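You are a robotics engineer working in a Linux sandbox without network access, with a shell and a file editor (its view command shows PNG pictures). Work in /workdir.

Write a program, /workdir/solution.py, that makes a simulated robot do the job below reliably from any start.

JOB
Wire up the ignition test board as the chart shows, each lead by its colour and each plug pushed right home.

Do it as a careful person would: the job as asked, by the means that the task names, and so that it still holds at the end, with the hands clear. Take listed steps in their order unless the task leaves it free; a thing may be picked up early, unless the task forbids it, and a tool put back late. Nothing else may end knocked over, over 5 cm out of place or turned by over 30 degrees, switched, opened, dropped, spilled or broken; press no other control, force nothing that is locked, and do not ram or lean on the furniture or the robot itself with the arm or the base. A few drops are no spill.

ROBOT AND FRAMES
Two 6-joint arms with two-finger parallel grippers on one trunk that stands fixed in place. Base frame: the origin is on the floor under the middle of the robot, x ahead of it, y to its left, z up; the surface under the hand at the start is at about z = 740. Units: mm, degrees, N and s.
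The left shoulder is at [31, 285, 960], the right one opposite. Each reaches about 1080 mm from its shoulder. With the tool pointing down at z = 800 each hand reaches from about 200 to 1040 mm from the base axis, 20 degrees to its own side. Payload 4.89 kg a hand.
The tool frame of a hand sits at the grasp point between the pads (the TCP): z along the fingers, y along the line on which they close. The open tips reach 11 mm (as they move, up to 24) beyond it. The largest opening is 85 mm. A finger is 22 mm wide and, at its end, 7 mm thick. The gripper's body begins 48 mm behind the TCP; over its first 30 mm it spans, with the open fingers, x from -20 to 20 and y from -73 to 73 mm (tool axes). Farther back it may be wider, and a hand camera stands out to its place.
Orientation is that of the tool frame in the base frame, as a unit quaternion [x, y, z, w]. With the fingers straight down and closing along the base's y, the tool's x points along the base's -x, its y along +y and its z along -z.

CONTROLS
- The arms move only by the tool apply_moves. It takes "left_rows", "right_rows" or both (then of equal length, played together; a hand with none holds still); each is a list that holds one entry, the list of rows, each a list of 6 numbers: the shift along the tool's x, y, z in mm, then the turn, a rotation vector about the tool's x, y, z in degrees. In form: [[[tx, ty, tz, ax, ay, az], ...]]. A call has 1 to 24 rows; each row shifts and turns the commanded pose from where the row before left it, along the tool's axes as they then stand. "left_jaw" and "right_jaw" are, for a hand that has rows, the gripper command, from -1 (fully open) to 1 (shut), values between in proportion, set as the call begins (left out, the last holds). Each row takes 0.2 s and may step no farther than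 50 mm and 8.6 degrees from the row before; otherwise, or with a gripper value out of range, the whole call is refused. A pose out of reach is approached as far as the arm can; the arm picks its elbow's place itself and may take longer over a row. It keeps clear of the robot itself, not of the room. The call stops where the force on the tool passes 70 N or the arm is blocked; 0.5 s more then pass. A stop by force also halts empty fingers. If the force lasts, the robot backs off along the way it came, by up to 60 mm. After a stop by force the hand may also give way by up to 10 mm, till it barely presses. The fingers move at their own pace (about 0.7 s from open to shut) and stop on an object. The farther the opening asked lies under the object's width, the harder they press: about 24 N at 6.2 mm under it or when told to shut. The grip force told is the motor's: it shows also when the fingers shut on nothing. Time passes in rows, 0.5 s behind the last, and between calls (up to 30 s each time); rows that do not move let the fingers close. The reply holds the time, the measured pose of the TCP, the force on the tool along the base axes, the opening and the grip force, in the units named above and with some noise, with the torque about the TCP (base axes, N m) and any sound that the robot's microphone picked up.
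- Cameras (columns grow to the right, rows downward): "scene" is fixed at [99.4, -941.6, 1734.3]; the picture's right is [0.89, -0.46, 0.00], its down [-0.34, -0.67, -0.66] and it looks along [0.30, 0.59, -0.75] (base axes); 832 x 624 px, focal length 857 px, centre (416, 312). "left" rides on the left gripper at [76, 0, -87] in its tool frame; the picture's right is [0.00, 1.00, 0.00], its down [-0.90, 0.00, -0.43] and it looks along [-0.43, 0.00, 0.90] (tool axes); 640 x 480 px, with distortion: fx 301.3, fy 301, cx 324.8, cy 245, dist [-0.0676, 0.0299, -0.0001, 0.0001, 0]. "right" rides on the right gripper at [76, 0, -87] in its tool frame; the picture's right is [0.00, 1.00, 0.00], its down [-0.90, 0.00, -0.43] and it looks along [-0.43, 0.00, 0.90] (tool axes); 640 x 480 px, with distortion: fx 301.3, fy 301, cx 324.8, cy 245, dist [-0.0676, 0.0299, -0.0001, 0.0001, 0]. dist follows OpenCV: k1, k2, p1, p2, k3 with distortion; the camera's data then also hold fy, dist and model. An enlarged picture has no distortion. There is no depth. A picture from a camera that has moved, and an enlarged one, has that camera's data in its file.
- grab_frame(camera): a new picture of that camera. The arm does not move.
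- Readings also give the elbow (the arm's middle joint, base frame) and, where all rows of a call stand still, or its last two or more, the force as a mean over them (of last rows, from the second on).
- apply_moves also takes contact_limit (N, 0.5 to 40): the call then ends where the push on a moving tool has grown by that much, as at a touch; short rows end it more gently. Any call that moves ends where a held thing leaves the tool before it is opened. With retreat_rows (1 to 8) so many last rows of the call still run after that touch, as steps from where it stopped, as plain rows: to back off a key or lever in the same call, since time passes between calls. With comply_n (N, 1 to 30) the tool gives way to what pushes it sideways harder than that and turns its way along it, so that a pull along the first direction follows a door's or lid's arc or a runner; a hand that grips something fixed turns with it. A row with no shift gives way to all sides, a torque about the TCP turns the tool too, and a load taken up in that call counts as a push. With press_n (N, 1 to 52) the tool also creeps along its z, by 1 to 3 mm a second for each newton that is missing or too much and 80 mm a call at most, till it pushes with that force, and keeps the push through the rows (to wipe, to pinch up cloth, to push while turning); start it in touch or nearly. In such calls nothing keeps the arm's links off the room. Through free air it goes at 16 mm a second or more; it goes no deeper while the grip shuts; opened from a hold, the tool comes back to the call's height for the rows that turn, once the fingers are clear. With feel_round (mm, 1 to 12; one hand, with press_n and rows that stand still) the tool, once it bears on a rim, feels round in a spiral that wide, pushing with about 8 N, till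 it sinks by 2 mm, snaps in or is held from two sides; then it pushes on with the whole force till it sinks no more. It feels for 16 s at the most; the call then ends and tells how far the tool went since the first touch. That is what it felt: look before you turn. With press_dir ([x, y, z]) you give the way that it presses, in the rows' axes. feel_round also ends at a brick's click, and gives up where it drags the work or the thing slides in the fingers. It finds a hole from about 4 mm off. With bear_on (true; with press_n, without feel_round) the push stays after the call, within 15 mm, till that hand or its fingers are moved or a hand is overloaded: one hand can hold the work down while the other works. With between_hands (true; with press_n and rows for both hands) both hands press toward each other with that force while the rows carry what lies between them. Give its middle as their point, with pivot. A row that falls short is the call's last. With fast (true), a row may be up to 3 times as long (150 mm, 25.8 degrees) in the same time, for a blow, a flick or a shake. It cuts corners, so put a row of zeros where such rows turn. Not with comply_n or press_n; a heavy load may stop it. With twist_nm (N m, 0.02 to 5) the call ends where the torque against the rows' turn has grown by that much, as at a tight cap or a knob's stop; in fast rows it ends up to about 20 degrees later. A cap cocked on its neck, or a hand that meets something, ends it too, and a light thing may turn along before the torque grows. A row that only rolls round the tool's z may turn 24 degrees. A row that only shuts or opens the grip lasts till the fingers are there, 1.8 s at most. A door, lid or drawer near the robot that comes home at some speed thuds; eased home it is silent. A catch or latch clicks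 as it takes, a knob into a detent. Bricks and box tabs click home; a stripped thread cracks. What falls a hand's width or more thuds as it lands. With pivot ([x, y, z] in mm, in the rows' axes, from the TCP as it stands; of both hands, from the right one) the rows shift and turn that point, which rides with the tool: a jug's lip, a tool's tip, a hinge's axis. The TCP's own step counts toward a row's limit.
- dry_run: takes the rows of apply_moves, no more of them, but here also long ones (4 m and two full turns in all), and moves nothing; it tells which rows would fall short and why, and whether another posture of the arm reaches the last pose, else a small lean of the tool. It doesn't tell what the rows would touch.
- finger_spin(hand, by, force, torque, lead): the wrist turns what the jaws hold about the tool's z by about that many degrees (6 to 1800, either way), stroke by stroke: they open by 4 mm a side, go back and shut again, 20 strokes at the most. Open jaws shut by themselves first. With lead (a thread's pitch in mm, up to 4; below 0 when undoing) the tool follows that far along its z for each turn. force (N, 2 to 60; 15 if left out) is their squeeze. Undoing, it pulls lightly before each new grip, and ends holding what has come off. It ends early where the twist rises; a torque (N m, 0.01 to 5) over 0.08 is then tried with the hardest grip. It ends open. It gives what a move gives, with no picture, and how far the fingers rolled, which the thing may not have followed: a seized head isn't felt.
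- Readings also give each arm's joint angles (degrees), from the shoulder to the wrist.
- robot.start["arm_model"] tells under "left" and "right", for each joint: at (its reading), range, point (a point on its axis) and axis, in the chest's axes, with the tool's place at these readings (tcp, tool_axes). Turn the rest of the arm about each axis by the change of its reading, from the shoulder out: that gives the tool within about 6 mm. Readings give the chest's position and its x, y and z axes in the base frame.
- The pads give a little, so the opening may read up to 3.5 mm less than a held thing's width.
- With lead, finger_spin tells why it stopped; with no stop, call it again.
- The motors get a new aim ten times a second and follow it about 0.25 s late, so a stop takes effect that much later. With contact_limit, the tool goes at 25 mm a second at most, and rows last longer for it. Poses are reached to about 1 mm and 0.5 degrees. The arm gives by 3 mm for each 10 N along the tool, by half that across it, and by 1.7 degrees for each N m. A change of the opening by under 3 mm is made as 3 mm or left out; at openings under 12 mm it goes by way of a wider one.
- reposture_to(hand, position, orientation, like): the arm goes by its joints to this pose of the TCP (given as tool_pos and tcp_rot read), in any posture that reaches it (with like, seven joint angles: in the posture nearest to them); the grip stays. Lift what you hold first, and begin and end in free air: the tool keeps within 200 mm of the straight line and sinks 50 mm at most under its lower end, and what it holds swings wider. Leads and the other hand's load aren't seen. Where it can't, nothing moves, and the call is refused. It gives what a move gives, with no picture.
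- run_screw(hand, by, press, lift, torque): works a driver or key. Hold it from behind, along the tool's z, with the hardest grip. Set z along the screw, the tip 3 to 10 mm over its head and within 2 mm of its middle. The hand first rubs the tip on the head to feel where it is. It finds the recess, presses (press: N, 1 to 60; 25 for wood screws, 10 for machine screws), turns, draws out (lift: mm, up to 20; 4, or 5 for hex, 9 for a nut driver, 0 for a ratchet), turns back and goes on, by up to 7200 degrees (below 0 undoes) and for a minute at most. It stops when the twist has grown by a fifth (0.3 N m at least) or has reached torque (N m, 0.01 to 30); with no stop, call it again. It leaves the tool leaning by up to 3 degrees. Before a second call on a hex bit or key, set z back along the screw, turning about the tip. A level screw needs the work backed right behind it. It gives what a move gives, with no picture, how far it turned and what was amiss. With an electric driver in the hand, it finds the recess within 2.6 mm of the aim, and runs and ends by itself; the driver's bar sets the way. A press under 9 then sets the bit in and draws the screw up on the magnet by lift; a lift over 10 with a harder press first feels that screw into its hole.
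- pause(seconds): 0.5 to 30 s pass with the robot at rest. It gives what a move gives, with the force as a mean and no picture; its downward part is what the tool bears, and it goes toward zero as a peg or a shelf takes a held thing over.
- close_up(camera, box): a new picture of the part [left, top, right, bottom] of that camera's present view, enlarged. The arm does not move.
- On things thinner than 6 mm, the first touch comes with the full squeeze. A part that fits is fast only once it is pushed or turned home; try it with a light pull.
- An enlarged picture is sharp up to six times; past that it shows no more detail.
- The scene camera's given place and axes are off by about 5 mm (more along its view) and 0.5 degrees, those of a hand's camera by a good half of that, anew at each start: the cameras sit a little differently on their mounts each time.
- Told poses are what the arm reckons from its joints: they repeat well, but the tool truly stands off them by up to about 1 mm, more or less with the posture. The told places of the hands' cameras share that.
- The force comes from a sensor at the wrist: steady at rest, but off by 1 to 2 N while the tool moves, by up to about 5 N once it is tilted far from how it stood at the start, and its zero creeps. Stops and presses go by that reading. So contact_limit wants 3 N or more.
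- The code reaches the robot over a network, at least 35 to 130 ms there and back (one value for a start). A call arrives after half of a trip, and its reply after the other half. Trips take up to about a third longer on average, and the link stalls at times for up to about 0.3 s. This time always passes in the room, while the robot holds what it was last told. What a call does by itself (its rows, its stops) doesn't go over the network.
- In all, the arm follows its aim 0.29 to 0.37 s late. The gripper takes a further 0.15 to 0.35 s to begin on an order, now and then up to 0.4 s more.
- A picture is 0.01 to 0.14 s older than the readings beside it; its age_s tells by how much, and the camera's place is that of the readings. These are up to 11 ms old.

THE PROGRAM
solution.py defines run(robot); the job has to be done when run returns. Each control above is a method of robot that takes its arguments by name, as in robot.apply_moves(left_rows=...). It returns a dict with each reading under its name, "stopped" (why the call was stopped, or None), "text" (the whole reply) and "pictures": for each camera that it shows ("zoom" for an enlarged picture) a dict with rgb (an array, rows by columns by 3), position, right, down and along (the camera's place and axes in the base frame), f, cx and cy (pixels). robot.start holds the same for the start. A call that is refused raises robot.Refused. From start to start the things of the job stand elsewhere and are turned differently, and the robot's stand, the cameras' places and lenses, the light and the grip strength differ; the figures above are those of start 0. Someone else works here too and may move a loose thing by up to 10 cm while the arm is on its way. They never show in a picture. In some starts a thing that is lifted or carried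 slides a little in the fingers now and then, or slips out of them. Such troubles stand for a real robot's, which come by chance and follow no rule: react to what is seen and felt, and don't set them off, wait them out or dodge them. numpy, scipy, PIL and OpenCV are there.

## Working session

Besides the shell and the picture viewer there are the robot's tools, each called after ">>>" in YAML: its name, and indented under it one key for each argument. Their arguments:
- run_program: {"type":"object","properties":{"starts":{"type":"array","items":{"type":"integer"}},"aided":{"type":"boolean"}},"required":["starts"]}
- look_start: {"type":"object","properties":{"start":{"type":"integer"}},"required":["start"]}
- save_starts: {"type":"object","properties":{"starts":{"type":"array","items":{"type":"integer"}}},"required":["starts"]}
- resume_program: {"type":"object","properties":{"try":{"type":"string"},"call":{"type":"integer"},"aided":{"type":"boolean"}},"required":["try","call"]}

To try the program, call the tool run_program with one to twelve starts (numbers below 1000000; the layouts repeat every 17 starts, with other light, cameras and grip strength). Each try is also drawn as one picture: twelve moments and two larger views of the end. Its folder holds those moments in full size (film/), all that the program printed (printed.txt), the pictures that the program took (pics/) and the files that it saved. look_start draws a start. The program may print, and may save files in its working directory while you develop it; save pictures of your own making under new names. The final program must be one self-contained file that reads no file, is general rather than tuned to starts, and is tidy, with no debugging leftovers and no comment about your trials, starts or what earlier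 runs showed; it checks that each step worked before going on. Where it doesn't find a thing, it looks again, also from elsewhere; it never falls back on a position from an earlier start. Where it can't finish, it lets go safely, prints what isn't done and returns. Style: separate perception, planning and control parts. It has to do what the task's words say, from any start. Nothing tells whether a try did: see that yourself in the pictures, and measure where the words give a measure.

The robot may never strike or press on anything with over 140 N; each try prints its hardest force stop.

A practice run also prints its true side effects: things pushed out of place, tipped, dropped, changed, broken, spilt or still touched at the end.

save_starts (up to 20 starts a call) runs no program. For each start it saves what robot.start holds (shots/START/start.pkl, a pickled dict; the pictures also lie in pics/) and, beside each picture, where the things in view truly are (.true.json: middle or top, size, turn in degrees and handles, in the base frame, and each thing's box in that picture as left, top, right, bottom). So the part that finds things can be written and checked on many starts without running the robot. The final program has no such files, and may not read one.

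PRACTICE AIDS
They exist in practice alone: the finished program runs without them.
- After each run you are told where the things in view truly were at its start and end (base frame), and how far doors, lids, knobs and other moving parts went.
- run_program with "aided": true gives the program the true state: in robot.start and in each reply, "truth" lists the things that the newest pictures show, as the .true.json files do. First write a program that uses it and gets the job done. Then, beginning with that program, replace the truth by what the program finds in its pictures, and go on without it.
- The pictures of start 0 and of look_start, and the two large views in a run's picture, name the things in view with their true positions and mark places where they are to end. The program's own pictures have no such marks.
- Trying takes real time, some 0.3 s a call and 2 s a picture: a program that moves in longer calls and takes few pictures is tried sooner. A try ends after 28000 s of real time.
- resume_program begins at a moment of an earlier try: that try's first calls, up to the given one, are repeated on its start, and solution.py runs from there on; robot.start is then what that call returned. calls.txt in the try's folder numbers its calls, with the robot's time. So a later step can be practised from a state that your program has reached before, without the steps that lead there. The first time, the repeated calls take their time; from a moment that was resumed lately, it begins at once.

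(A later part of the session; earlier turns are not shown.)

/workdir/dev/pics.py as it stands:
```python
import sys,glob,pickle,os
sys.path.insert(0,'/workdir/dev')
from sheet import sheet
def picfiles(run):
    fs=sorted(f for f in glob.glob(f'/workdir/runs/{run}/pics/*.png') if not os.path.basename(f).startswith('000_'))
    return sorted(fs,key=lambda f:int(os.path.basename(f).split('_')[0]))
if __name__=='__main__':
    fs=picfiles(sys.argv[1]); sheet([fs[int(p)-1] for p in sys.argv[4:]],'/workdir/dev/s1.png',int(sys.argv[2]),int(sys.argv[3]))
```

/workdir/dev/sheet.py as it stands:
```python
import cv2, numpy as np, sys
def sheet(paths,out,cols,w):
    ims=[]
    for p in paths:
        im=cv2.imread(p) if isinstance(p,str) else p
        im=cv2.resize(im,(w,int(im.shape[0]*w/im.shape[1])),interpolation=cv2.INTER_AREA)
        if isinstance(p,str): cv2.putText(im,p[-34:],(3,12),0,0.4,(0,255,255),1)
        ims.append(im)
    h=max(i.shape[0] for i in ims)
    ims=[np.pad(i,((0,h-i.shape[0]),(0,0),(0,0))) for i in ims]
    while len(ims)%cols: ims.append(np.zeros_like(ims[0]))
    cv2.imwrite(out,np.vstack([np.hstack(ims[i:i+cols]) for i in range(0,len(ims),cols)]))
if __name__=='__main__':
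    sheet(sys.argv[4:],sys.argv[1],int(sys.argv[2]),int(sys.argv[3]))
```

View /workdir/dev/s1.png

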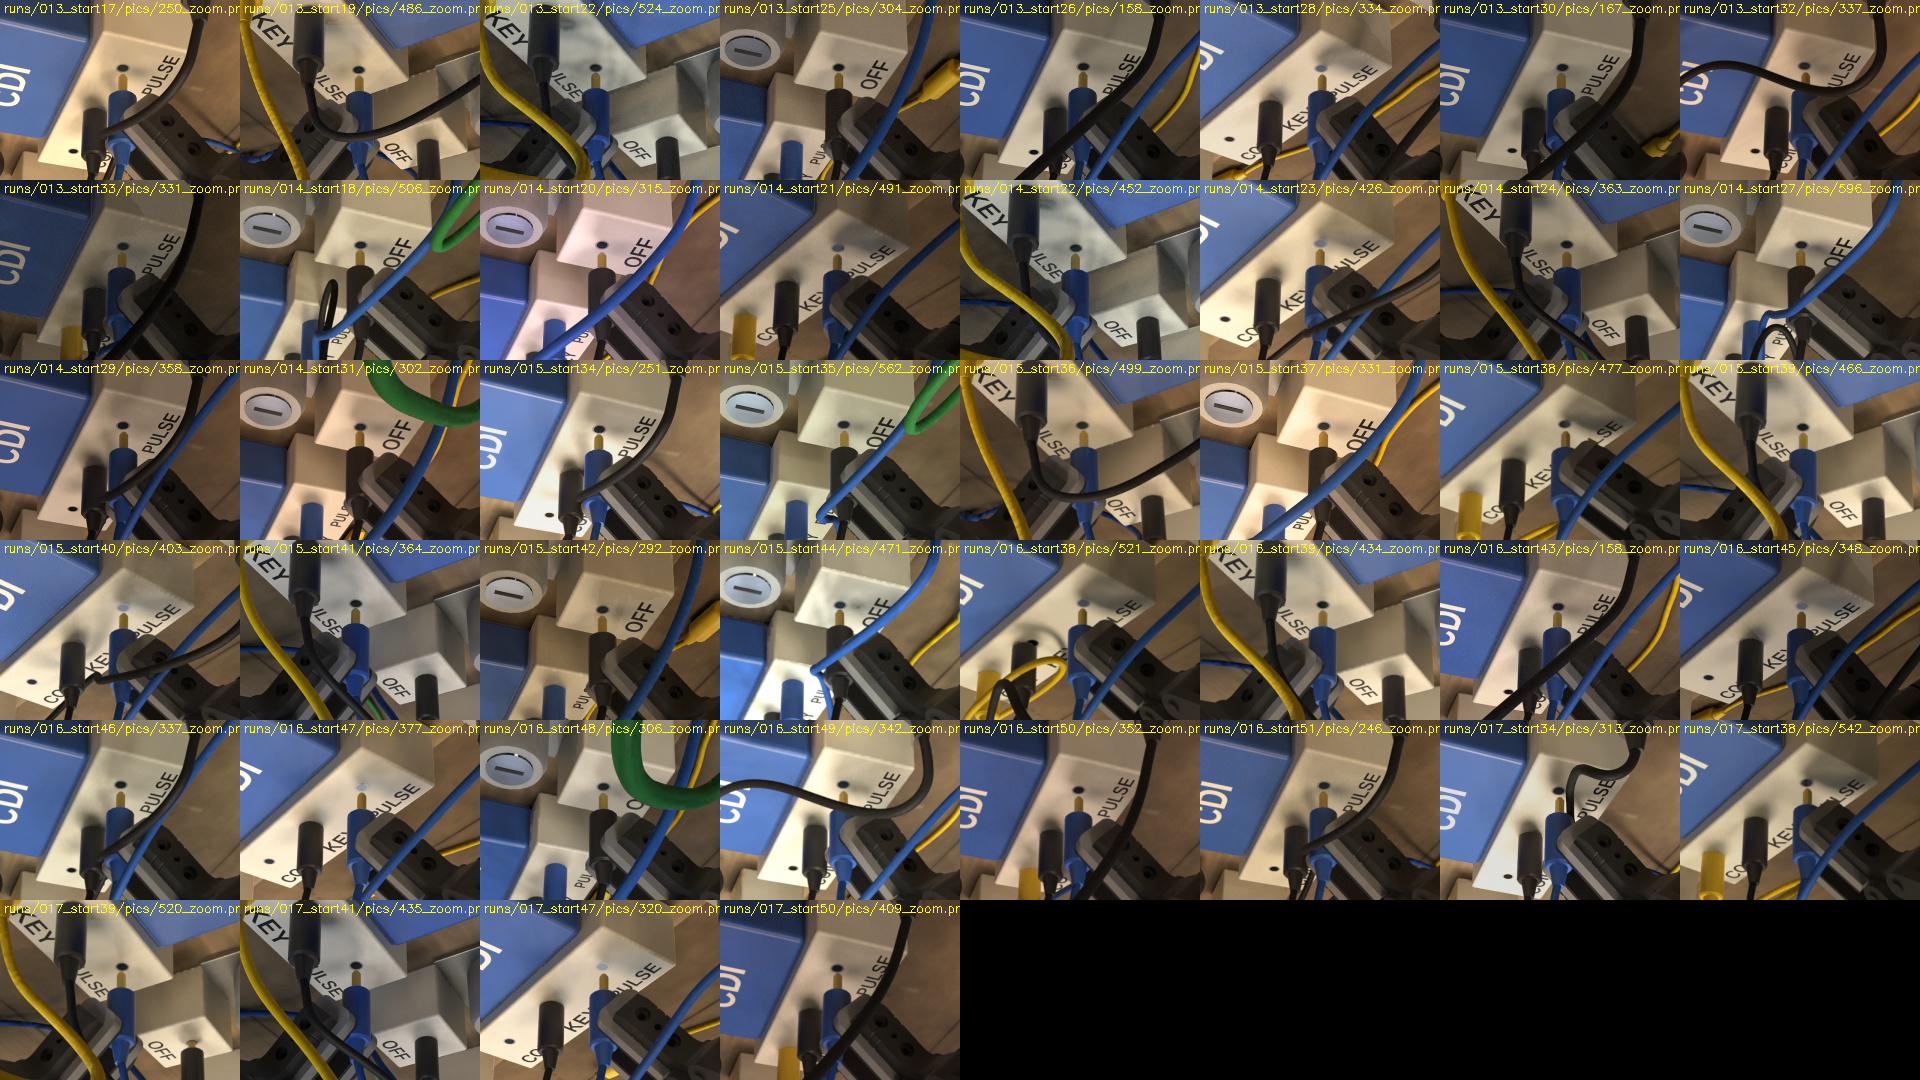

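```bash
cd /workdir && for r in 011_start12 014_start21 016_start43 014_start27 016_start50; do echo $r; grep -h "  push" runs/$r/log.txt | sed 's/.*push True//; s/F \[.*//' ; done
```

```text
011_start12
 -1.7/1 3.7/6 7.7/15 12.0/10* 12.1/18 
 -1.3/2 3.9/7 7.7/17 11.6/13* 11.6/17 
 -1.2/1 4.0/7 7.8/16 11.8/14* 11.9/18 
 -2.4/1 4.2/6 7.8/16 12.0/14* 12.1/18 
 -1.8/-0 4.2/6 7.5/13 12.2/10* 12.2/14 
 -2.1/1 4.0/5 7.9/14 12.0/9* 12.0/14 
 -1.4/1 3.7/6 7.3/14 11.5/11* 11.5/16 
 -1.7/2 3.6/8 7.0/14 11.7/10* 11.8/17 
 -1.9/0 5.4/5 7.5/15 11.7/10* 11.7/17 
 -1.1/1 4.4/6 7.7/15 12.0/12* 12.1/17 
014_start21
 -1.4/-1 5.5/4 11.6/9* 11.7/16 13.3/19 14.9/23 
 -1.2/-2 4.3/4 7.7/13 11.7/11* 11.8/16 12.3/20 
 -1.6/-0 4.3/5 7.8/14 12.1/10* 12.1/18 12.5/21 
 -0.9/-1 5.2/5 11.5/8* 11.6/12 11.7/18 12.1/22 
 -1.8/-0 3.8/6 11.2/8* 11.7/12 11.7/17 12.6/20 15.3/20 16.2/24 
 -1.7/0 4.9/4 11.5/8* 11.6/14 11.7/19 13.4/22 
 -1.2/-2 5.2/2 11.2/5* 11.6/11 12.5/16 14.0/19 
 -0.7/-2 5.3/2 10.8/6* 11.8/12 11.9/16 13.2/21 
 -1.7/0 4.0/7 8.1/16 11.8/11* 11.8/18 13.4/19 16.3/20 
 -1.3/-2 4.2/4 7.9/14 11.6/9* 11.7/16 12.0/19 13.2/22 
016_start43
 True -1.9/-0 4.2/6 7.6/13 12.0/10* 12.1/14 13.4/18 15.2/19 
 True -2.2/-1 3.9/5 7.5/13 11.8/9* 11.9/15 12.3/18 13.6/20 
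 True -2.2/-0 3.5/4 7.4/13 11.7/9* 11.7/15 11.8/19 15.5/18 
 True -1.2/-1 4.1/6 8.1/14 11.9/10* 12.0/15 12.4/19 14.5/22 
 True -2.4/-1 3.7/5 7.7/14 11.8/10* 11.9/16 12.2/20 13.5/24 
 True -0.8/-1 4.5/5 7.8/13 12.1/9* 12.2/15 12.7/19 14.4/22 
 True -1.5/0 3.7/4 6.7/11 7.3/13 11.8/11* 11.8/14 11.8/18 14.2/17 
 True -2.0/-1 5.0/3 11.0/8* 11.4/14 11.4/23 
 True -1.4/-1 4.3/5 8.2/12 11.9/11* 12.1/16 14.3/18 15.2/19 
 True -1.3/-2 4.7/5 10.9/8* 11.3/12 11.2/19 12.6/21 
014_start27
 -1.7/1 3.7/7 7.1/15 11.4/13* 11.5/18 12.7/22 14.7/22 
 -2.0/1 4.1/6 7.6/14 12.0/12* 12.1/18 12.5/21 15.0/22 
 -1.9/0 4.2/6 7.8/16 11.6/12* 11.7/18 11.8/23 
 -1.1/1 4.3/6 7.9/15 11.9/12* 11.9/18 12.0/23 
 -1.0/1 4.0/7 7.1/14 7.5/16 11.5/14* 11.4/19 11.7/22 15.5/22 
 -1.3/1 5.4/5 11.2/9* 11.7/17 12.1/22 13.4/24 
 -2.0/0 3.2/5 10.4/8* 11.4/11 11.4/17 11.5/23 
 -1.4/0 4.1/6 7.9/15 11.5/12* 11.5/20 11.6/25 
 -1.9/1 4.3/6 7.8/14 12.2/10* 12.3/16 12.4/21 15.2/22 
 -1.2/0 3.8/6 7.7/15 11.6/12* 
016_start50
 True -1.5/-3 4.3/3 7.6/12 11.7/7* 11.8/14 13.8/15 15.1/18 
 True -1.9/-3 3.9/3 10.9/5* 11.5/9 11.5/13 13.2/18 14.3/20 
 True -1.8/-0 4.2/5 7.4/13 11.9/10* 11.9/15 13.1/19 14.0/21 
 True -1.8/0 4.2/6 7.9/14 11.9/12* 12.0/16 12.3/21 
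 True -1.9/0 3.9/6 7.5/15 11.8/12* 11.9/16 14.2/18 
 True -1.6/-0 3.9/6 7.6/14 12.0/12* 12.1/17 13.1/22 
 True -1.3/0 4.2/6 7.7/14 11.9/11* 12.0/16 13.6/18 15.7/19 
 True -1.4/-2 4.2/3 7.2/11 11.6/9* 11.6/13 11.7/17 13.2/21 
 True -2.1/-3 4.2/3 7.6/10 12.0/7* 12.0/14 12.9/15 14.2/18 
 True -1.3/-3 5.4/2 8.0/12 11.9/9* 11.9/14 14.5/15 
```

```bash
cd /workdir && python dev/pics.py 017_start34 3 600 78 79 80 84 85 93
```

```text
(no output)
```

View /workdir/dev/s1.png

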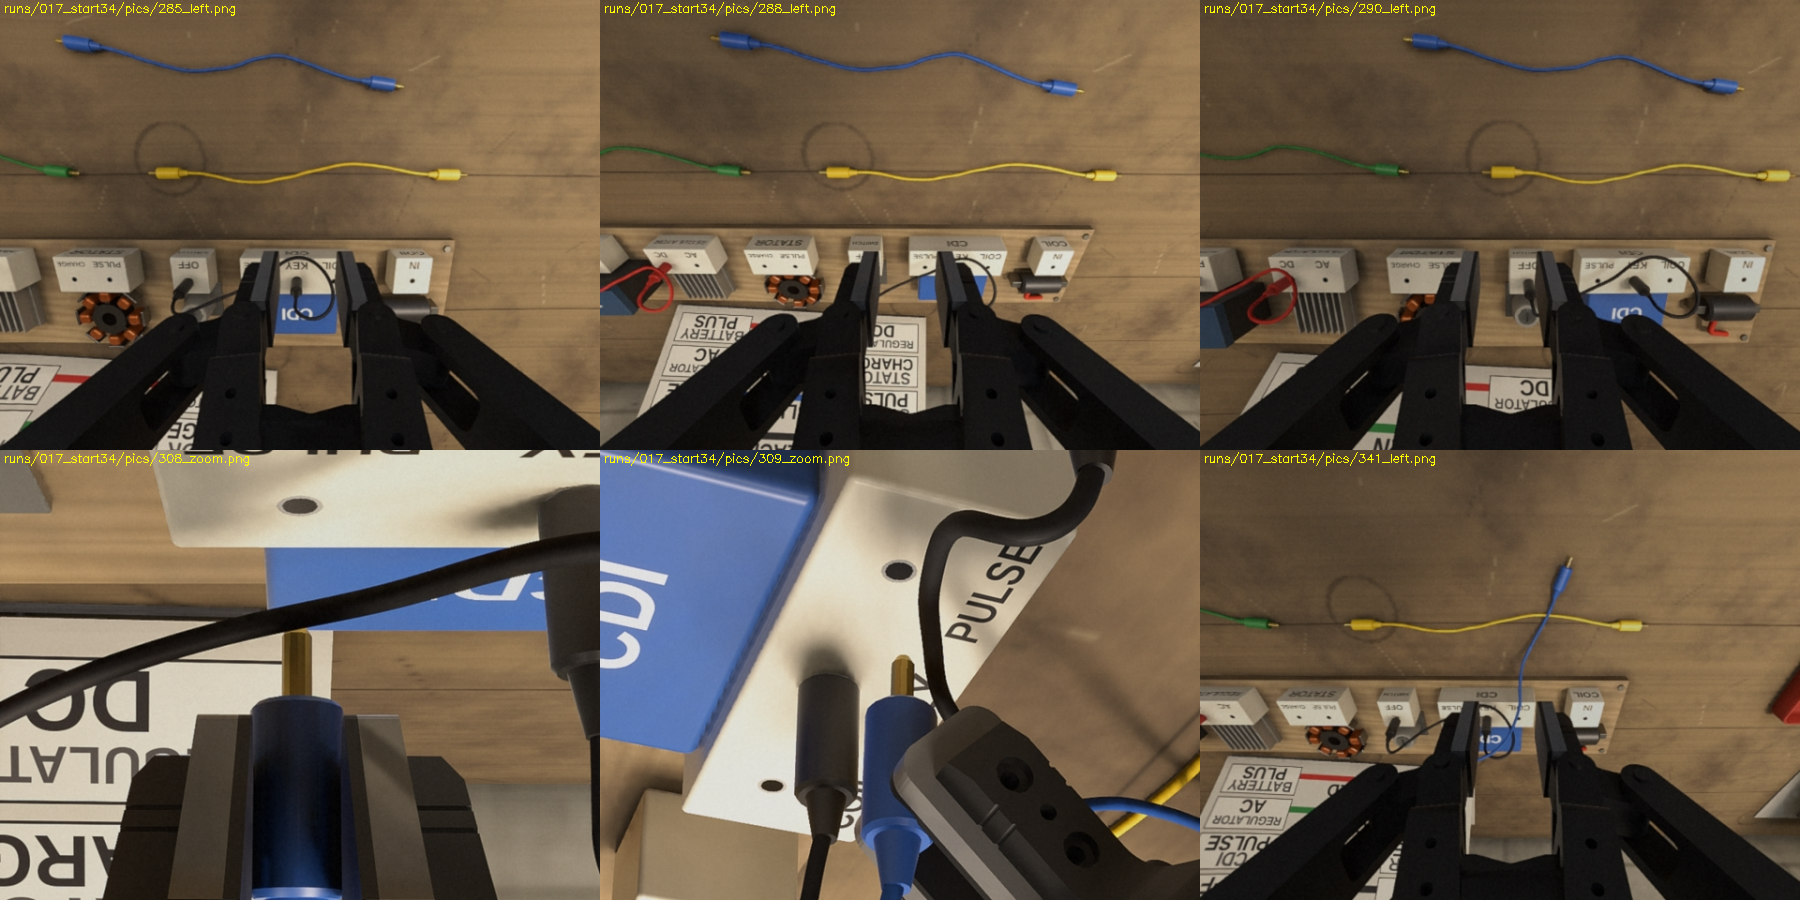

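```bash
cd /workdir && ls && wc -l src/*.py && cat src/h_job.py && cat dev/tail.txt
```

```text
dev
pics
runs
shots
solution.py
src
start0
    82 src/a_head.py
   146 src/b_view.py
   134 src/c_board.py
   328 src/d_leads.py
   282 src/e_motion.py
   323 src/f_plans.py
   176 src/g_control.py
   580 src/h_job.py
  2051 total
# ======================================================================================
# Control: handling one plug
# ======================================================================================

PROUD = 2.0   # a plug that is seen to stand higher than this in its socket hasn't snapped in


def holds_plug(hand):
    return 2 * BARREL_R - 2 < hand.opening < 2 * BARREL_R + 2.5


def rise(hand, opening):
    """Open the fingers and take the hand straight up out of the leads."""
    hand.grip(opening)
    hand.move([hand.pose.moved(HOVER * UP)], step=20)


def sight_plug(hand, plug, reach, swing):
    view = hand.look_closely(plug.centre, 34 + reach)
    view.hide(hand.fingers(0))
    seen = track_plug(view, plug, reach, swing)
    contrast = min(barrel_contrasts([view], seen, wire_alongside=pin_shows(view, seen)), default=1)
    return seen if seen.score > PLUG_SEEN and contrast > 0.15 else None


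def touch_down(hand, pose, beyond):
    """Lower the hand to a pose and so far beyond, the last of the way slowly.  Returns whether it met something."""
    for _ in range(2):
        touched = hand.move([pose.moved(2 * UP)], step=1.5, rest=0, contact_limit=4)
        if hand.position[2] < pose.position[2] + 5:
            return bool(hand.move([pose.moved(-beyond * UP)], step=0.6, contact_limit=4))
    return bool(touched)


def pick(room, hand, plug, lean):
    """From the hover, take the plug, following it if it moves.  Returns it in the tool frame, or None."""
    for _ in range(4):
        if plug is None or room.gripping_gap(grasp_pose(plug, lean), GRASP_OPENING) < 0:
            return None
        hand.move([grasp_pose(plug, lean).moved(15 * UP)], step=15, turn=6, opening=GRASP_OPENING)
        plug, before = sight_plug(hand, plug, 12, 30), plug
        if plug is not None and np.linalg.norm(plug.centre - before.centre) < 4 and plug.axis @ before.axis > 0.985:
            break
    else:
        return None

    grasp = grasp_pose(plug, lean)
    on_bench = lowest_point(plug.centre, plug.axis) < BENCH_Z + 4 and plug.tilt < 15
    hand.move([grasp.moved(7 * UP)], step=6, rest=0)
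    touched = touch_down(hand, grasp, 3 * on_bench)
    if hand.position[2] > grasp.position[2] + 3.5:
        return None
    plug = sight_plug(hand, plug, 8, 20)
    if plug is None or abs(plug.into_frame(hand.position, hand.axes).centre[1]) > GRASP_OPENING / 2 - BARREL_R + 1:
        return None
    hand.move([grasp_pose(plug, lean).at_height(hand.position[2] + (0.7 if touched else 0))], step=4, turn=4, rest=0)
    hand.grip(0)
    if not holds_plug(hand):
        return None
    held = plug.into_frame(hand.position, hand.axes)
    return replace(held, centre=held.centre * [1, 0, 1], axis=unit(held.axis * [1, 0, 1]))


class Plugging:
    """Brings a plug that hovers over its socket home, with the other hand's camera watching from the side."""

    def __init__(self, robot, hand, held, socket, yaw):
        self.robot, self.hand, self.watcher = robot, hand, robot.partner(hand)
        self.held, self.socket, self.yaw = held, socket, yaw
        self.offsets = {}
        self.bottomed = False   # the snapped-in plug has borne a firm push, with the pads clear of the socket

    @property
    def plug(self):
        return self.held.out_of_frame(self.hand.position, self.hand.axes)

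    @property
    def depth(self):
        return self.socket[2] - self.plug.point(PIN_TIP)[2]

    @property
    def snapped(self):
        return "snap" in self.robot.sounds

    def pose(self, height):
        return upright_pose(self.held, self.socket + height * UP, self.yaw)

    def fits(self):
        """Whether there is room for the hand as it would have to lean."""
        return self.robot.room.hand_gap(self.pose(-HOME_DEPTH / 2), 2 * BARREL_R) > -1

    def look(self, find_holes=False):
        """Both cameras' views, each shifted so that the socket's hole is where it belongs."""
        views = [hand.look_closely(self.socket + max(14 - self.depth, 14) * UP * 0.8, 30) for hand in (self.hand, self.watcher)]
        for view in views:
            pixel = find_hole(view, self.socket, 4) if find_holes else None
            if pixel is not None:
                self.offsets[view.hand] = view.offset_to(self.socket, pixel)
            view.position = view.position + self.offsets.get(view.hand, 0)
        fingers = self.hand.fingers(0.5)
        closing = self.hand.axes[:, 1]
        views[1].hide(fingers[((fingers[:, :3] - self.hand.position) @ closing) * ((views[1].position - self.socket) @ closing) > 0])
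        return views

    def measure(self, views, reach, swing):
        """Learn how the plug sits in the fingers.  Returns whether it was seen."""
        seen = fit_held_plug(views, self.plug, self.hand.axes[:, 1], reach, swing)
        if seen.score > HELD_SEEN:
            self.held = seen.into_frame(self.hand.position, self.hand.axes)
        return seen.score > HELD_SEEN

    def watch_from(self, pose, picky):
        """Bring the other hand's camera to that pose and find the plug and, if picky, the hole."""
        self.offsets = {}
        if self.hand.settle(self.pose(18)) or not self.robot.go(self.watcher, pose) or not holds_plug(self.hand):
            return False
        views = self.look(find_holes=True)
        return (self.watcher.name in self.offsets or not picky) and self.measure(views, 9, 32)

    def line_up(self, picky):
        """Stand the plug upright just over the hole.  Returns whether that was seen; if picky, by its pin."""
        for tolerance in (0.8, 0.8, 1.0, 1.2):
            if not self.fits():
                return False
            if self.plug.tilt < 84:
                self.hand.move([self.pose(max(-self.depth, 10))], step=10, turn=6, rest=0)
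            if self.hand.settle(self.pose(3.5)) or not holds_plug(self.hand):
                return False
            views = self.look()
            if not self.measure(views, 3, 8) or (picky and not pin_shows(views[1], self.plug)):
                return False
            if np.linalg.norm((self.plug.point(PIN_TIP) - self.socket)[:2]) < tolerance and self.plug.tilt > 86:
                return True
        return False

    def feel_for_hole(self):
        """Let the pin slide round on the rim.  Returns whether it sank in."""
        hand = self.hand
        hand.move([hand.pose.at_height(hand.position[2] + 0.5)], step=4)
        ending = hand.move([hand.pose], press_n=12, feel_round=4, press_dir=[float(x) for x in -UP @ hand.axes])
        hand.resync()
        return "sank" in (ending or "") and self.depth > 3.4

    def stands_in_hole(self):
        """Ease off and look whether the plug is upright with its pin in the socket."""
        self.hand.move([self.hand.pose.at_height(self.hand.position[2])], step=3)
        return (self.measure(self.look(), 9, 32) and self.plug.tilt > 80 and self.depth > 3
                and np.linalg.norm((self.plug.point(PIN_TIP) - self.socket)[:2]) < 3)

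    def drive(self, start, commands, rest_force):
        """Command the hand so far under a pose, step by step, till the push is firm or the pads reach the socket."""
        hand = self.hand
        for command in commands:
            stopped = hand.move([start.moved(-command * UP)], step=2, rest=2)
            load = hand.force[2] - rest_force
            if stopped or (hand.position + hand.axes @ PAD_CORNER)[2] < SOCKET_Z + 1.1:
                return
            self.bottomed |= self.snapped and load > 12
            if load > (21 if self.snapped else 30):
                return

    def push(self):
        """Push the plug in, and on after its snap.  Returns False if the pin didn't find the hole."""
        hand = self.hand
        self.robot.sounds.discard("snap")
        top = hand.pose.moved(self.socket - self.plug.point(PIN_TIP))
        hand.move([top.moved(1.5 * UP)], rest=3)
        rest_force = hand.force[2]
        hand.move([top.moved(-6.5 * UP)], step=2, rest=3)
        on_rim = self.depth < 3.4 and hand.force[2] - rest_force > 7
        if not on_rim or self.feel_for_hole():
            top = hand.pose.at_height(top.position[2])
            self.drive(top, np.arange(14, 27, 2.5), rest_force)
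            if self.snapped or self.stands_in_hole():
                return True
        hand.move([top.moved(12 * UP)], step=4)
        return False

    def push_again(self):
        """Take a higher grip on the plug as it stands in the socket, and push once more."""
        hand = self.hand
        ease_off(hand, 18)
        corner = hand.pose.position + hand.pose.axes @ PAD_CORNER
        higher = hand.pose.moved((SOCKET_Z + (4.5 if self.snapped else 7.5) - corner[2]) * UP)
        hand.move([higher], step=3, rest=3)
        rest_force = hand.force[2]
        hand.grip(0)
        if holds_plug(hand):
            self.drive(higher, np.arange(5, 16, 2.5), rest_force)

    def seat(self):
        """The socket's place for this hand, whose fingers lie evenly about it while they hold the plug."""
        closing = self.hand.axes[:, 1]
        return np.r_[(self.socket + ((self.hand.position - self.socket) @ closing) * closing)[:2], SOCKET_Z]

    def plug_in(self):
        """Line up and push, watching from another side if that fails.  Returns whether the pin went in."""
        good, poor = watch_poses(self.robot.room, self.watcher.name, self.socket, self.yaw)
        pushes = 0
        for picky, pose in product((True, False), good + poor):
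            if pushes == 3 or not holds_plug(self.hand) or not self.fits():
                break
            known = self.held
            if not (self.watch_from(pose, picky) and self.line_up(picky)):
                self.held = known
            elif self.push():
                return True
            else:
                pushes += 1
        return False

    def standing(self):
        """How far the released plug stands proud, or None if it isn't in the socket."""
        views = [hand.look_closely(self.socket + 14 * UP, 30) for hand in (self.hand, self.watcher)]
        for view in views:
            view.position = view.position + self.offsets.get(view.hand, 0)
        return standing_height(views, self.held.colour, self.socket)


def ease_off(hand, opening):
    """Take the push off a plug in its socket, and open the fingers."""
    hand.move([hand.pose.at_height(hand.position[2] - 0.5)], step=3, rest=0)
    hand.grip(opening)


def let_go(hand):
    ease_off(hand, 22)
    hand.move([stood_off(hand.pose)], step=14)


def press_down(hand, on_shoulder, proud):
    """Push a plug that stands proud home by the barrel's shoulder.  The fingers close well above it, round the cone."""
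    over = on_shoulder.moved((max(proud, 0) + 8) * UP)
    hand.move([stood_off(over)], step=20, opening=20, rest=0)
    if not hand.settle(over):
        hand.grip(7)
        hand.move([over], rest=3)
        rest_force = hand.force[2]
        for command in np.arange(3, 16, 2.5):
            if hand.move([on_shoulder.moved(-command * UP)], step=2, rest=2) or hand.force[2] - rest_force > 22:
                break
    let_go(hand)


def withdraw(robot, hand):
    """Draw back from the board's leads along the fingers as far as the arm can."""
    for distance in (70, 45, 20):
        way = [hand.pose.moved(-distance * hand.pose.axes[:, 2])]
        if robot.can_follow(hand, way):
            hand.move(way, step=25, rest=0)
            return


def put_back(hand, grasp, way):
    """Carry a plug that is still held back along the way to where it was taken, and let go."""
    if hand.opening > 2 and not hand.move(way[::-1] + [grasp.moved(12 * UP)], step=20, turn=7, rest=0):
        hand.move([grasp.moved(UP)], step=3, contact_limit=4)
    rise(hand, GRASP_OPENING)


# ======================================================================================
# Control: the whole job
# ======================================================================================

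class Job:
    MOST_STEPS = 50
    MOST_SHIFTS = 3   # in a row for one lead, before an awkward grasp is tried anyway
    MOST_UNCROSSINGS = 6
    MOST_IDLE = 8     # steps in a row in which nothing could be tried

    def __init__(self, robot):
        self.robot = Robot(robot)
        self.room = self.robot.room
        self.ends = {colour: [] for colour in WIRING}   # each lead's loose ends as last seen
        self.shifts = Counter()                         # since the lead's last transfer was tried
        self.setbacks = Counter()                       # steps since its last plug went in
        self.pressings = {}                             # by socket: the hand and pose that press on its plug
        self.steps = self.uncrossings = self.idle = 0

    @property
    def board(self):
        return self.room.board

    def unfinished(self):
        return [colour for colour in WIRING if self.room.empty_sockets(colour)]

    # ---------------------------------------------------------------- looking round

    def find_board(self, aside):
        """Find the row of sockets, and from it how the hand cameras sit.  Returns whether that worked.

        All the viewpoints are moved by aside."""
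        views = []
        for x, y in ((480, 220), (560, 160), (420, 320)):
            for hand, side in zip(self.robot.hands.values(), (1, -1)):
                if self.robot.go(hand, Pose(np.array([x - aside, side * y, 1030.0]))):
                    views.append(hand.look())
            self.room.board = match_board(np.concatenate([spot_holes(view) for view in views] or [np.zeros((0, 3))]))
            if self.board is not None:
                break
        else:
            return False
        survey = []
        for hand, along in zip(self.robot.hands.values(), (130 + aside, 480 - aside)):
            for pose in (pose_looking_at(self.board.place(along, -30, SOCKET_Z), 210, 0, 25),
                         pose_looking_at(self.board.place(along, -20, SOCKET_Z), 280, 70 if along > 300 else -70, 25)):
                if self.robot.go_alone(hand, pose):
                    views.append(hand.look())
            survey += self.look_round(self.board.place(along, -125, BENCH_Z))
        mounts = {name: hand.mount for name, hand in self.robot.hands.items()}
        for reach in (12, 4):
            self.room.board, sightings = calibrate(views + survey, self.board, mounts, reach)
        if min(map(len, sightings.values())) < 4:
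            return False
        for name, mount in mounts.items():
            mount.white = white_of(sightings[name], self.board)
        self.note_leads(survey)
        return True

    def look_round(self, place):
        """Up to three views of a place, taken by the nearer hand as far as it can."""
        views = []
        for poses in survey_poses(place):
< truncated lines 341-438 >
...         self.shifts[colour] += move.then is not None
            self.shift(move, self.robot.hands[how])
            self.room.tried["pinch"].append(move.pinch.position)
        elif move:
            self.shifts[colour] = 0
            if self.transfer(move, how):
                self.setbacks[colour] = 0
            else:
                self.room.tried["grasp"].append(move.plug.centre)

    def come_over(self, hand, pose):
        return self.robot.clear_for(hand) and self.robot.go_alone(hand, pose.moved(HOVER * UP), opening=44)

    def confirm(self, hand, plug):
        """The plug as it is seen from the hover, or None if it isn't there."""
        seen = sight_plug(hand, plug, 18, 40)
        if seen is None:
            self.room.phantoms.append(plug)
        return seen

    def shift(self, shift, hand):
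        """Take hold of the lead and lay it elsewhere, without tugging at it."""
        if not self.come_over(hand, shift.pinch):
            return
        pinch = shift.pinch
        if hand.sees(shift.plug.centre):
            seen = self.confirm(hand, shift.plug)
            if seen is None:
                return
            corrected = pinch.moved((seen.centre - shift.plug.centre) * [1, 1, 0])
            if np.linalg.norm(pinch.position - seen.centre) < 40 and self.room.gripping_gap(corrected, shift.opening) > 0:
                pinch = corrected
        hand.move([pinch.moved(30 * UP)], step=16, rest=2, opening=shift.opening)
        hand.settle(pinch.moved(14 * UP))
        touch_down(hand, pinch, 2)
        if hand.position[2] < pinch.position[2] + 4:
            hand.move([hand.pose.at_height(hand.position[2] + 0.5)], rest=0)
            hand.grip(0)
            hand.move(shift.way, step=12, rest=0, contact_limit=8)
        rise(hand, shift.opening + 6)

    def transfer(self, transfer, manner):
        """Take the plug to its socket.  Returns whether it is in."""
        robot, hand = self.robot, self.robot.hands[manner.hand]
        colour, socket = transfer.plug.colour, self.board.socket(transfer.socket)
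        plug = self.come_over(hand, grasp_pose(transfer.plug, manner.lean)) and self.confirm(hand, transfer.plug)
        if not plug:
            return False
        held = pick(self.room, hand, plug, manner.lean)
        if held is None:
            rise(hand, GRASP_OPENING)
            return False

        grasp = hand.pose
        way = carry_way(self.board, grasp, held, socket, manner.yaw)
        if hand.move(way, step=20, turn=7) or not holds_plug(hand):
            put_back(hand, grasp, way[:1])
            return False
        plugging = Plugging(robot, hand, held, socket, manner.yaw)
        if not plugging.plug_in():
            self.room.mishaps[transfer.socket, manner.hand, manner.yaw] += 1
            robot.park(plugging.watcher)
            put_back(hand, grasp, way)
            return False

        if not plugging.bottomed:
            plugging.push_again()
        on_shoulder = pressing_pose(plugging.seat(), manner.yaw)
        let_go(hand)
        proud = plugging.standing()
        if proud is not None and (proud > PROUD or not plugging.snapped):
            press_down(hand, on_shoulder, proud)
            proud = plugging.standing()
        is_in = proud is not None or plugging.snapped
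        if is_in:
            self.room.plugged[transfer.socket] = colour
            self.pressings[transfer.socket] = hand, on_shoulder
            self.ends[colour] = [end for end in self.ends[colour] if end.plug is not transfer.plug]
        withdraw(robot, hand)
        robot.clear_for(hand)
        return is_in

    # ---------------------------------------------------------------- checking

    def examine(self, name):
        """How far the plug in that socket stands proud, or None.  A socket seen to be empty is noted as such.

        A wire may hide the plug's foot, so one that doesn't look home is looked at from other sides too."""
        socket, heights = self.board.socket(name), []
        for yaw, pitch in ((0, 38), (30, 38), (-30, 38), (0, 15)):
            pose = pose_looking_at(socket + 12 * UP, 260, self.board.yaw + yaw, pitch)
            hand = next((hand for hand in self.robot.nearest_first(socket) if self.robot.go_alone(hand, pose)), None)
            if hand is None:
                continue
            view = hand.look_closely(socket + 12 * UP, 30)
            proud = standing_height([view], self.room.plugged[name], socket)
            if proud is not None:
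                heights.append(proud)
                if proud <= PROUD:
                    break
            elif find_hole(view, socket, 3) is not None:
                del self.room.plugged[name]
                return None
        return min(heights, default=None)

    def press_again(self, name, proud):
        hand, on_shoulder = self.pressings[name]
        if self.robot.go_alone(hand, stood_off(on_shoulder.moved((proud + 8) * UP)), opening=20):
            press_down(hand, on_shoulder, proud)
            withdraw(self.robot, hand)

    def inspect(self):
        """Look at every plugged socket, and press what stands proud.  Returns those not seen to be right."""
        self.robot.sounds.discard("pop")
        faults = []
        for name in sorted(self.room.plugged, key=SOCKETS.get):
            proud = self.examine(name)
            if proud is not None and proud > PROUD:
                self.press_again(name, proud)
                proud = self.examine(name)
            if name in self.room.plugged and (proud is None or proud > PROUD):
                faults.append(name)
        return faults

    def may_go_on(self):
        return bool(self.unfinished()) and self.steps < self.MOST_STEPS and self.idle < self.MOST_IDLE

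    def missing(self):
        return [f"no {colour} plug in {name}" for colour in WIRING for name in self.room.empty_sockets(colour)]

    def work(self):
        """Do the job.  Returns what is left undone."""
        if not any(self.find_board(aside) for aside in (0, 45)):
            return ["the board wasn't found, so no lead is plugged in"]
        faults = []
        while self.may_go_on():
            self.step()
            if "pop" in self.robot.sounds or not self.may_go_on():
                faults = self.inspect()
        return self.missing() + [f"the plug in {name} wasn't seen to be home" for name in faults]

    def stand_back(self):
        """Set down what is still held, and take both hands away."""
        for hand in self.robot.hands.values():
            if hand.read("grip_force") > 8:
                hand.move([hand.pose.at_height(BENCH_Z + PAD_TIP + 3)], step=1.5, contact_limit=4)
                rise(hand, GRASP_OPENING)
        for hand in list(self.robot.hands.values()) * 2:
            self.robot.park(hand)


def run(robot):
    job = Job(robot)
    try:
        undone = job.work()
    except robot.Refused as refusal:
        undone = job.missing() + [f"the robot refused a call ({refusal})"]
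    finally:
        job.stand_back()
    print("Not done: " + "; ".join(undone) if undone else "All five leads are plugged in as the chart shows.")


# ---- development harness ----
import pickle as _pk, time as _tm, traceback as _tb
_LOG=[]; _REC=[]; _ST={'n':0,'t':0,'pic':0,'truth':{}}
np.set_printoptions(precision=1,suppress=True,linewidth=220)
def _log(*a): _LOG.append(f"[{_ST['n']} t{_ST['t']:.0f} p{_ST['pic']}] "+' '.join(str(x) for x in a))
class _Proxy:
    def __init__(s,r): s.r=r; s.start=r.start; s.Refused=r.Refused; _REC.append(('start',{},s.slim(r.start)))
    def slim(s,r): return {k:({c:{kk:vv for kk,vv in p.items() if kk!='rgb'} for c,p in v.items()} if k=='pictures' else v) for k,v in r.items()}
    def __getattr__(s,name):
        def f(**k):
            r=getattr(s.r,name)(**k); _ST['n']+=1; _ST['t']=r.get('time_s',_ST['t']); _REC.append((name,k,s.slim(r)))
            if name in('close_up','grab_frame'): _ST['pic']+=1; _ST['truth']=r.get('truth',[])
            if r.get('stopped') and 'contact_limit' not in k: _log('  STOP',r['stopped'])
            for l in r['text'].splitlines():
                if l and not l.startswith(('left_','right_','left joints','right joints','chest','time','stops so far')) and name=='apply_moves' and 'contact_limit' not in k: _log('  TXT',l[:130])
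            return r
        return f
def _tr(p):
    c=[t for t in _ST['truth'] if t['name']==p.colour+' plug']
    if not c: return ''
    m=p.point(6); t=min(c,key=lambda t:np.linalg.norm(t['centre']-m))
    return f" err{m-t['centre']} truetilt{90-t['tilt']}"
def _pl(p,b=None):
    if p is None: return 'None'
    c=p.centre if b is None else b.local(p.centre)+[0,0,44]
    return f"{p.colour} {c} yaw{yaw_of(p.axis):.0f} tilt{p.tilt:.0f} s{p.score:.2f}"
def _wrap(owner,name,after=None,before=None):
    g=globals(); f=g[name] if owner is None else getattr(owner,name)
    def w(*a,**k):
        if before: before(*a,**k)
        r=f(*a,**k)
        if after: after(r,*a,**k)
        return r
    if owner is None: g[name]=w
    else: setattr(owner,name,w)
def _ends(r,j,v):
    for c in j.unfinished(): _log('  ends' if c in r else '  old ',' | '.join(_pl(e.plug,j.board)+f" w{len(e.wire)}"+''.join(f" {x.along}{'>' if x.on_top else '<'}{x.colour[:3]}" for x in e.crossings) for e in j.ends[c]) or c)
_wrap(Job,'note_leads',_ends)
_wrap(Job,'find_board',lambda r,j,a:_log('board',r,j.board,[(h.mount.shift,h.mount.turn) for h in j.robot.hands.values()]))
_wrap(Job,'transfer',lambda r,j,t,m:_log('TRANSFER ->',r),lambda j,t,m:_log('TRANSFER',_pl(t.plug,j.board),t.socket,f'c{t.cost:.2f}',m.hand,m.lean,round(m.yaw)))
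_wrap(Job,'shift',None,lambda j,s,h:_log('SHIFT',s.plug.colour+('' if s.then else ' UNX' if s.opening else ' RAKE'),j.board.local(s.pinch.position),'open',s.opening,'to',j.board.local(s.way[-1].position),f'yaw{s.pinch.yaw:.0f}>{s.way[-1].yaw:.0f} cost{s.cost:.2f}'))
_wrap(Job,'inspect',lambda r,j:_log('INSPECT',r))
_wrap(Robot,'go',lambda r,s,h,g,*a,**k:r or _log('  nogo',h.name,g.position,round(g.yaw),round(g.pitch),'at',h.position))
_wrap(None,'track_plug',lambda r,v,p,*a:_log('  track',_pl(r),'d',r.centre-p.centre,_tr(r)))
_wrap(None,'pick',lambda r,room,h,p,l:_log('  pick',r and (r.centre,round(yaw_of([r.axis[2],r.axis[0]]))),'open',h.opening,'grip',h.read('grip_force'),'z',h.position[2]))
_wrap(None,'fit_held_plug',lambda r,v,p,*a,**k:_log('  held',_pl(r),'d',r.centre-p.centre,'dtip',r.point(24)-p.point(24),_tr(r)))
_wrap(Plugging,'watch_from',lambda r,s,w,k:_log('  watch',r,k,'offs',list(s.offsets.items()),round(w.yaw),round(w.pitch)))
_wrap(None,'pin_shows',lambda r,v,p:r or _log('  NOPIN'))
_wrap(Plugging,'line_up',lambda r,s,k:_log('  line_up',r,'miss',s.plug.point(24)-s.socket))
_wrap(Job,'unmask',lambda r,j,c,v:r and _log('  PHANTOM',_pl(j.room.phantoms[-1],j.board)))
_wrap(Job,'step',lambda r,j:_log('  stepped',dict(j.setbacks),round(_tm.process_time())))
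_wrap(Robot,'park',lambda r,s,h:r or _log('  NOPARK',h.name,h.position))
def _pushlog(s): _ST['push']=len(_REC); _ST['ps']=s
def _pushed(r,s):
    h=s.hand.name; out=[]
    for n,k,q in _REC[_ST['push']:]:
        if n!='apply_moves': continue
        tip=np.array(q[h+'_tool_pos'])+Rotation.from_quat(q[h+'_tcp_rot']).as_matrix()@s.held.point(24)
        out.append(f"{s.socket[2]-tip[2]:.1f}/{q[h+'_ft_force'][2]:.0f}"+('*' if 'snap' in q['text'] else ''))
    _log('  push',r,s.bottomed,' '.join(out),'F',s.hand.force)
_wrap(Plugging,'push',_pushed,_pushlog)
def _again(r,s):
    h=s.hand.name
    _log('  AGAIN',s.bottomed,' '.join(f"{(np.array(q[h+'_tool_pos'])+Rotation.from_quat(q[h+'_tcp_rot']).as_matrix()@PAD_CORNER)[2]-784:.1f}/{q[h+'_ft_force'][2]:.0f}/o{q[h+'_opening']:.0f}"+('*' if 'snap' in q['text'] else '') for n,k,q in _REC[_ST['push']:]),'F',s.hand.force)
_wrap(Plugging,'push_again',_again,_pushlog)
_wrap(None,'standing_height',lambda r,v,c,s:_log('  standing',c,r,_tr(seated_plug(c,s))))
def _pressed(r,h,p,pr):
    _log('  PRESS_DOWN',' '.join(f"{p.position[2]-q[h.name+'_tool_pos'][2]:.1f}/{q[h.name+'_ft_force'][2]:.0f}/o{q[h.name+'_opening']:.0f}"+('*' if 'snap' in q['text'] else '') for n,k,q in _REC[_ST['push']:]))
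_wrap(None,'press_down',_pressed,lambda h,p,pr:_pushlog(h))
_wrap(None,'put_back',lambda r,*a:_log('  LAY_DOWN'))
_wrap(Plugging,'feel_for_hole',lambda r,s:_log('  FEEL',r,'miss',s.plug.point(24)-s.socket,_REC[-1][2]['text'][:400].split('left_')[0]))
import os as _os
_CFG=eval(open('/workdir/dev/cfg.txt').read()) if _os.path.exists('/workdir/dev/cfg.txt') else {}
def _resume(robot):
    rec=_pk.load(open(f"/workdir/runs/{_CFG['run']}/rec.pkl",'rb')); st=dict(rec[0][2])
    for k,a,q in rec[1:_CFG['call']+1]: st.update({x:y for x,y in q.items() if x.startswith(HANDS)})
    st['pictures']={c:dict(p,rgb=np.zeros((480,640,3))) for c,p in rec[0][2]['pictures'].items()}
    for h in HANDS:
        R0,R1=(Rotation.from_quat(q[h+'_tcp_rot']).as_matrix() for q in (rec[0][2],st)); p=st['pictures'][h]
        p['position']=np.array(st[h+'_tool_pos'])+R1@R0.T@(np.array(p['position'])-rec[0][2][h+'_tool_pos'])
        for k in ('right','down','along'): p[k]=R1@R0.T@np.array(p[k])
    robot.start=st
    d=[d for d in _pk.load(open('/workdir/dev/survey2.pkl','rb')) if d['run']==_CFG['run']][0]
    def fb(j,a):
        j.room.board=Board(*d['b']); j.room.plugged=dict(_CFG['plugged'])
        for h,hand in j.robot.hands.items(): hand.mount.shift,hand.mount.turn,hand.mount.white=d['M'][h]
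        return True
    Job.find_board=fb
if _CFG.get('offsets'):
    _push=Plugging.push
    def _offpush(s):
        if _CFG['offsets']: s.socket0=s.socket; s.socket=s.socket+_CFG['offsets'].pop(0); s.hand.settle(s.pose(3.5)); r=_push(s); s.socket=s.socket0; return r
        return _push(s)
    Plugging.push=_offpush
if _CFG.get('weak'):
    _drive=Plugging.drive; _pd=press_down; _W={'n':0}
    def _wdrive(s,start,commands,rest):
        first=commands[0]>10
        if first: _W['n']+=1; _W['mode']=_CFG['weak'][_W['n']%len(_CFG['weak'])]; _log('  MODE',_W['mode'])
        mode=_W['mode']
        if mode=='again': _drive(s,start,commands,rest); s.bottomed&=not first
        elif first: _drive(s,start,[9.5],rest)
        elif mode=='regrip': _drive(s,start,commands,rest)
    Plugging.drive=_wdrive
    def press_down(h,p,pr):
        if _W['mode']=='late' and sys._getframe(1).f_code.co_name!='press_again': return
        _pd(h,p,pr)
    import sys
_run=run
def run(robot):
    t=_tm.process_time()
    robot=_Proxy(robot)
    if _CFG.get('run'): _resume(robot)
    try: _run(robot)
    except Exception:
        _log(_tb.format_exc()); print(_tb.format_exc()[-600:])
    import resource; _log('cpu',round(_tm.process_time()-t),'MB',resource.getrusage(0).ru_maxrss//1000)
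    open('log.txt','w').write('\n'.join(_LOG)+'\n'); _pk.dump(_REC,open('rec.pkl','wb'))
    print(_LOG[-1],'T',sum('TRANSFER ->' in l for l in _LOG),'S',sum('SHIFT' in l for l in _LOG),'P',sum('PRESS_DOWN' in l for l in _LOG))
```

```bash
cd /workdir && sed -n 296,400p src/h_job.py
```

```text
                if self.robot.go(hand, Pose(np.array([x - aside, side * y, 1030.0]))):
                    views.append(hand.look())
            self.room.board = match_board(np.concatenate([spot_holes(view) for view in views] or [np.zeros((0, 3))]))
            if self.board is not None:
                break
        else:
            return False
        survey = []
        for hand, along in zip(self.robot.hands.values(), (130 + aside, 480 - aside)):
            for pose in (pose_looking_at(self.board.place(along, -30, SOCKET_Z), 210, 0, 25),
                         pose_looking_at(self.board.place(along, -20, SOCKET_Z), 280, 70 if along > 300 else -70, 25)):
                if self.robot.go_alone(hand, pose):
                    views.append(hand.look())
            survey += self.look_round(self.board.place(along, -125, BENCH_Z))
        mounts = {name: hand.mount for name, hand in self.robot.hands.items()}
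        for reach in (12, 4):
            self.room.board, sightings = calibrate(views + survey, self.board, mounts, reach)
        if min(map(len, sightings.values())) < 4:
            return False
        for name, mount in mounts.items():
            mount.white = white_of(sightings[name], self.board)
        self.note_leads(survey)
        return True

    def look_round(self, place):
        """Up to three views of a place, taken by the nearer hand as far as it can."""
        views = []
        for poses in survey_poses(place):
            for hand, pose in product(self.robot.nearest_first(place), poses):
                if self.robot.go_alone(hand, pose, opening=GRASP_OPENING):
                    views.append(hand.look())
                    break
        return views

    def note_leads(self, views):
        """Remember the loose ends that the views show.  Returns the colours of the leads seen whole."""
        whole = set()
        for colour in self.unfinished():
            ends = find_lead(views, colour, self.room)
            if len(ends) == len(self.room.empty_sockets(colour)):
                whole.add(colour)
            if len(ends) >= len(self.ends[colour]):
                self.ends[colour] = ends
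        for colour in whole:
            self.ends[colour] = [replace(end, crossings=find_crossings(views, end, self.others(colour)))
                                 for end in self.ends[colour]]
        return whole

    def others(self, colour):
        return [end for name in self.unfinished() if name != colour for end in self.ends[name]]

    def search(self, colour):
        """Look for a lead where it is thought to be, then farther afield.  Returns the leads seen whole."""
        points = [self.board.socket(name) for name in WIRING[colour] if name in self.room.plugged]
        points += [end.plug.centre for end in self.ends[colour]]
        along = self.board.local(np.mean(points or [self.board.socket(name) for name in WIRING[colour]], axis=0))[0]
        self.ends[colour], views = [], []
        for aside, back in ((0, -125), (0, -20), (-170, -150), (170, -150)):
            views += self.look_round(self.board.place(along + aside, back, BENCH_Z))
            whole = self.note_leads(views)
            while self.unmask(colour, views):
                self.ends[colour] = []
                whole = self.note_leads(views)
            if colour in whole:
                break
        return whole

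    def unmask(self, colour, views):
        """Look closely at the lead's doubtful plugs.  Returns whether one of them newly turned out to be none."""
        for plug in (end.plug for end in self.ends[colour] if views):
            hand = self.robot.hands[views[-1].hand]
            if (colour == "black" or plug.score < 0.4) and not self.room.is_phantom(colour, plug.centre) and hand.sees(plug.centre):
                if sight_plug(hand, plug, 4, 10) is None:
                    self.room.phantoms.append(plug)
                    return True
        return False

    # ---------------------------------------------------------------- choosing

    def strategy(self, colour):
        clutter = [end.balls for end in self.others(colour)]
        return Strategy(self.room, colour, self.ends[colour], np.vstack(clutter + [np.zeros((0, 4))]))

    def covers(self, colour):
        """The loose leads that lie on this one."""
        return {c.colour for end in self.ends[colour] for c in end.crossings if not c.on_top} & set(self.unfinished())

    def burden(self, colour):
        """Leads that lie on top go first, then those half plugged in, then the easy ones."""
        ends, begun = self.ends[colour], len(self.room.empty_sockets(colour)) == 1
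        cost = min(self.strategy(colour).transfers()[0].cost, 2.5) if ends else 0
        return cost + 4 * len(self.covers(colour)) - 3 * begun + 1.5 * max(self.setbacks[colour] - 2, 0)

    def next_lead(self):
        """The lead to go on with, freshly seen."""
        fresh, searched = set(), set()
        while True:
            colour = min(self.unfinished(), key=self.burden)
            if colour in fresh | searched:
                return colour
            fresh |= self.search(colour)
            searched.add(colour)

    def uncrossing(self, colour, reach):
        """If even this lead lies under another, they are twisted together: a shift that parts them, or None."""
```

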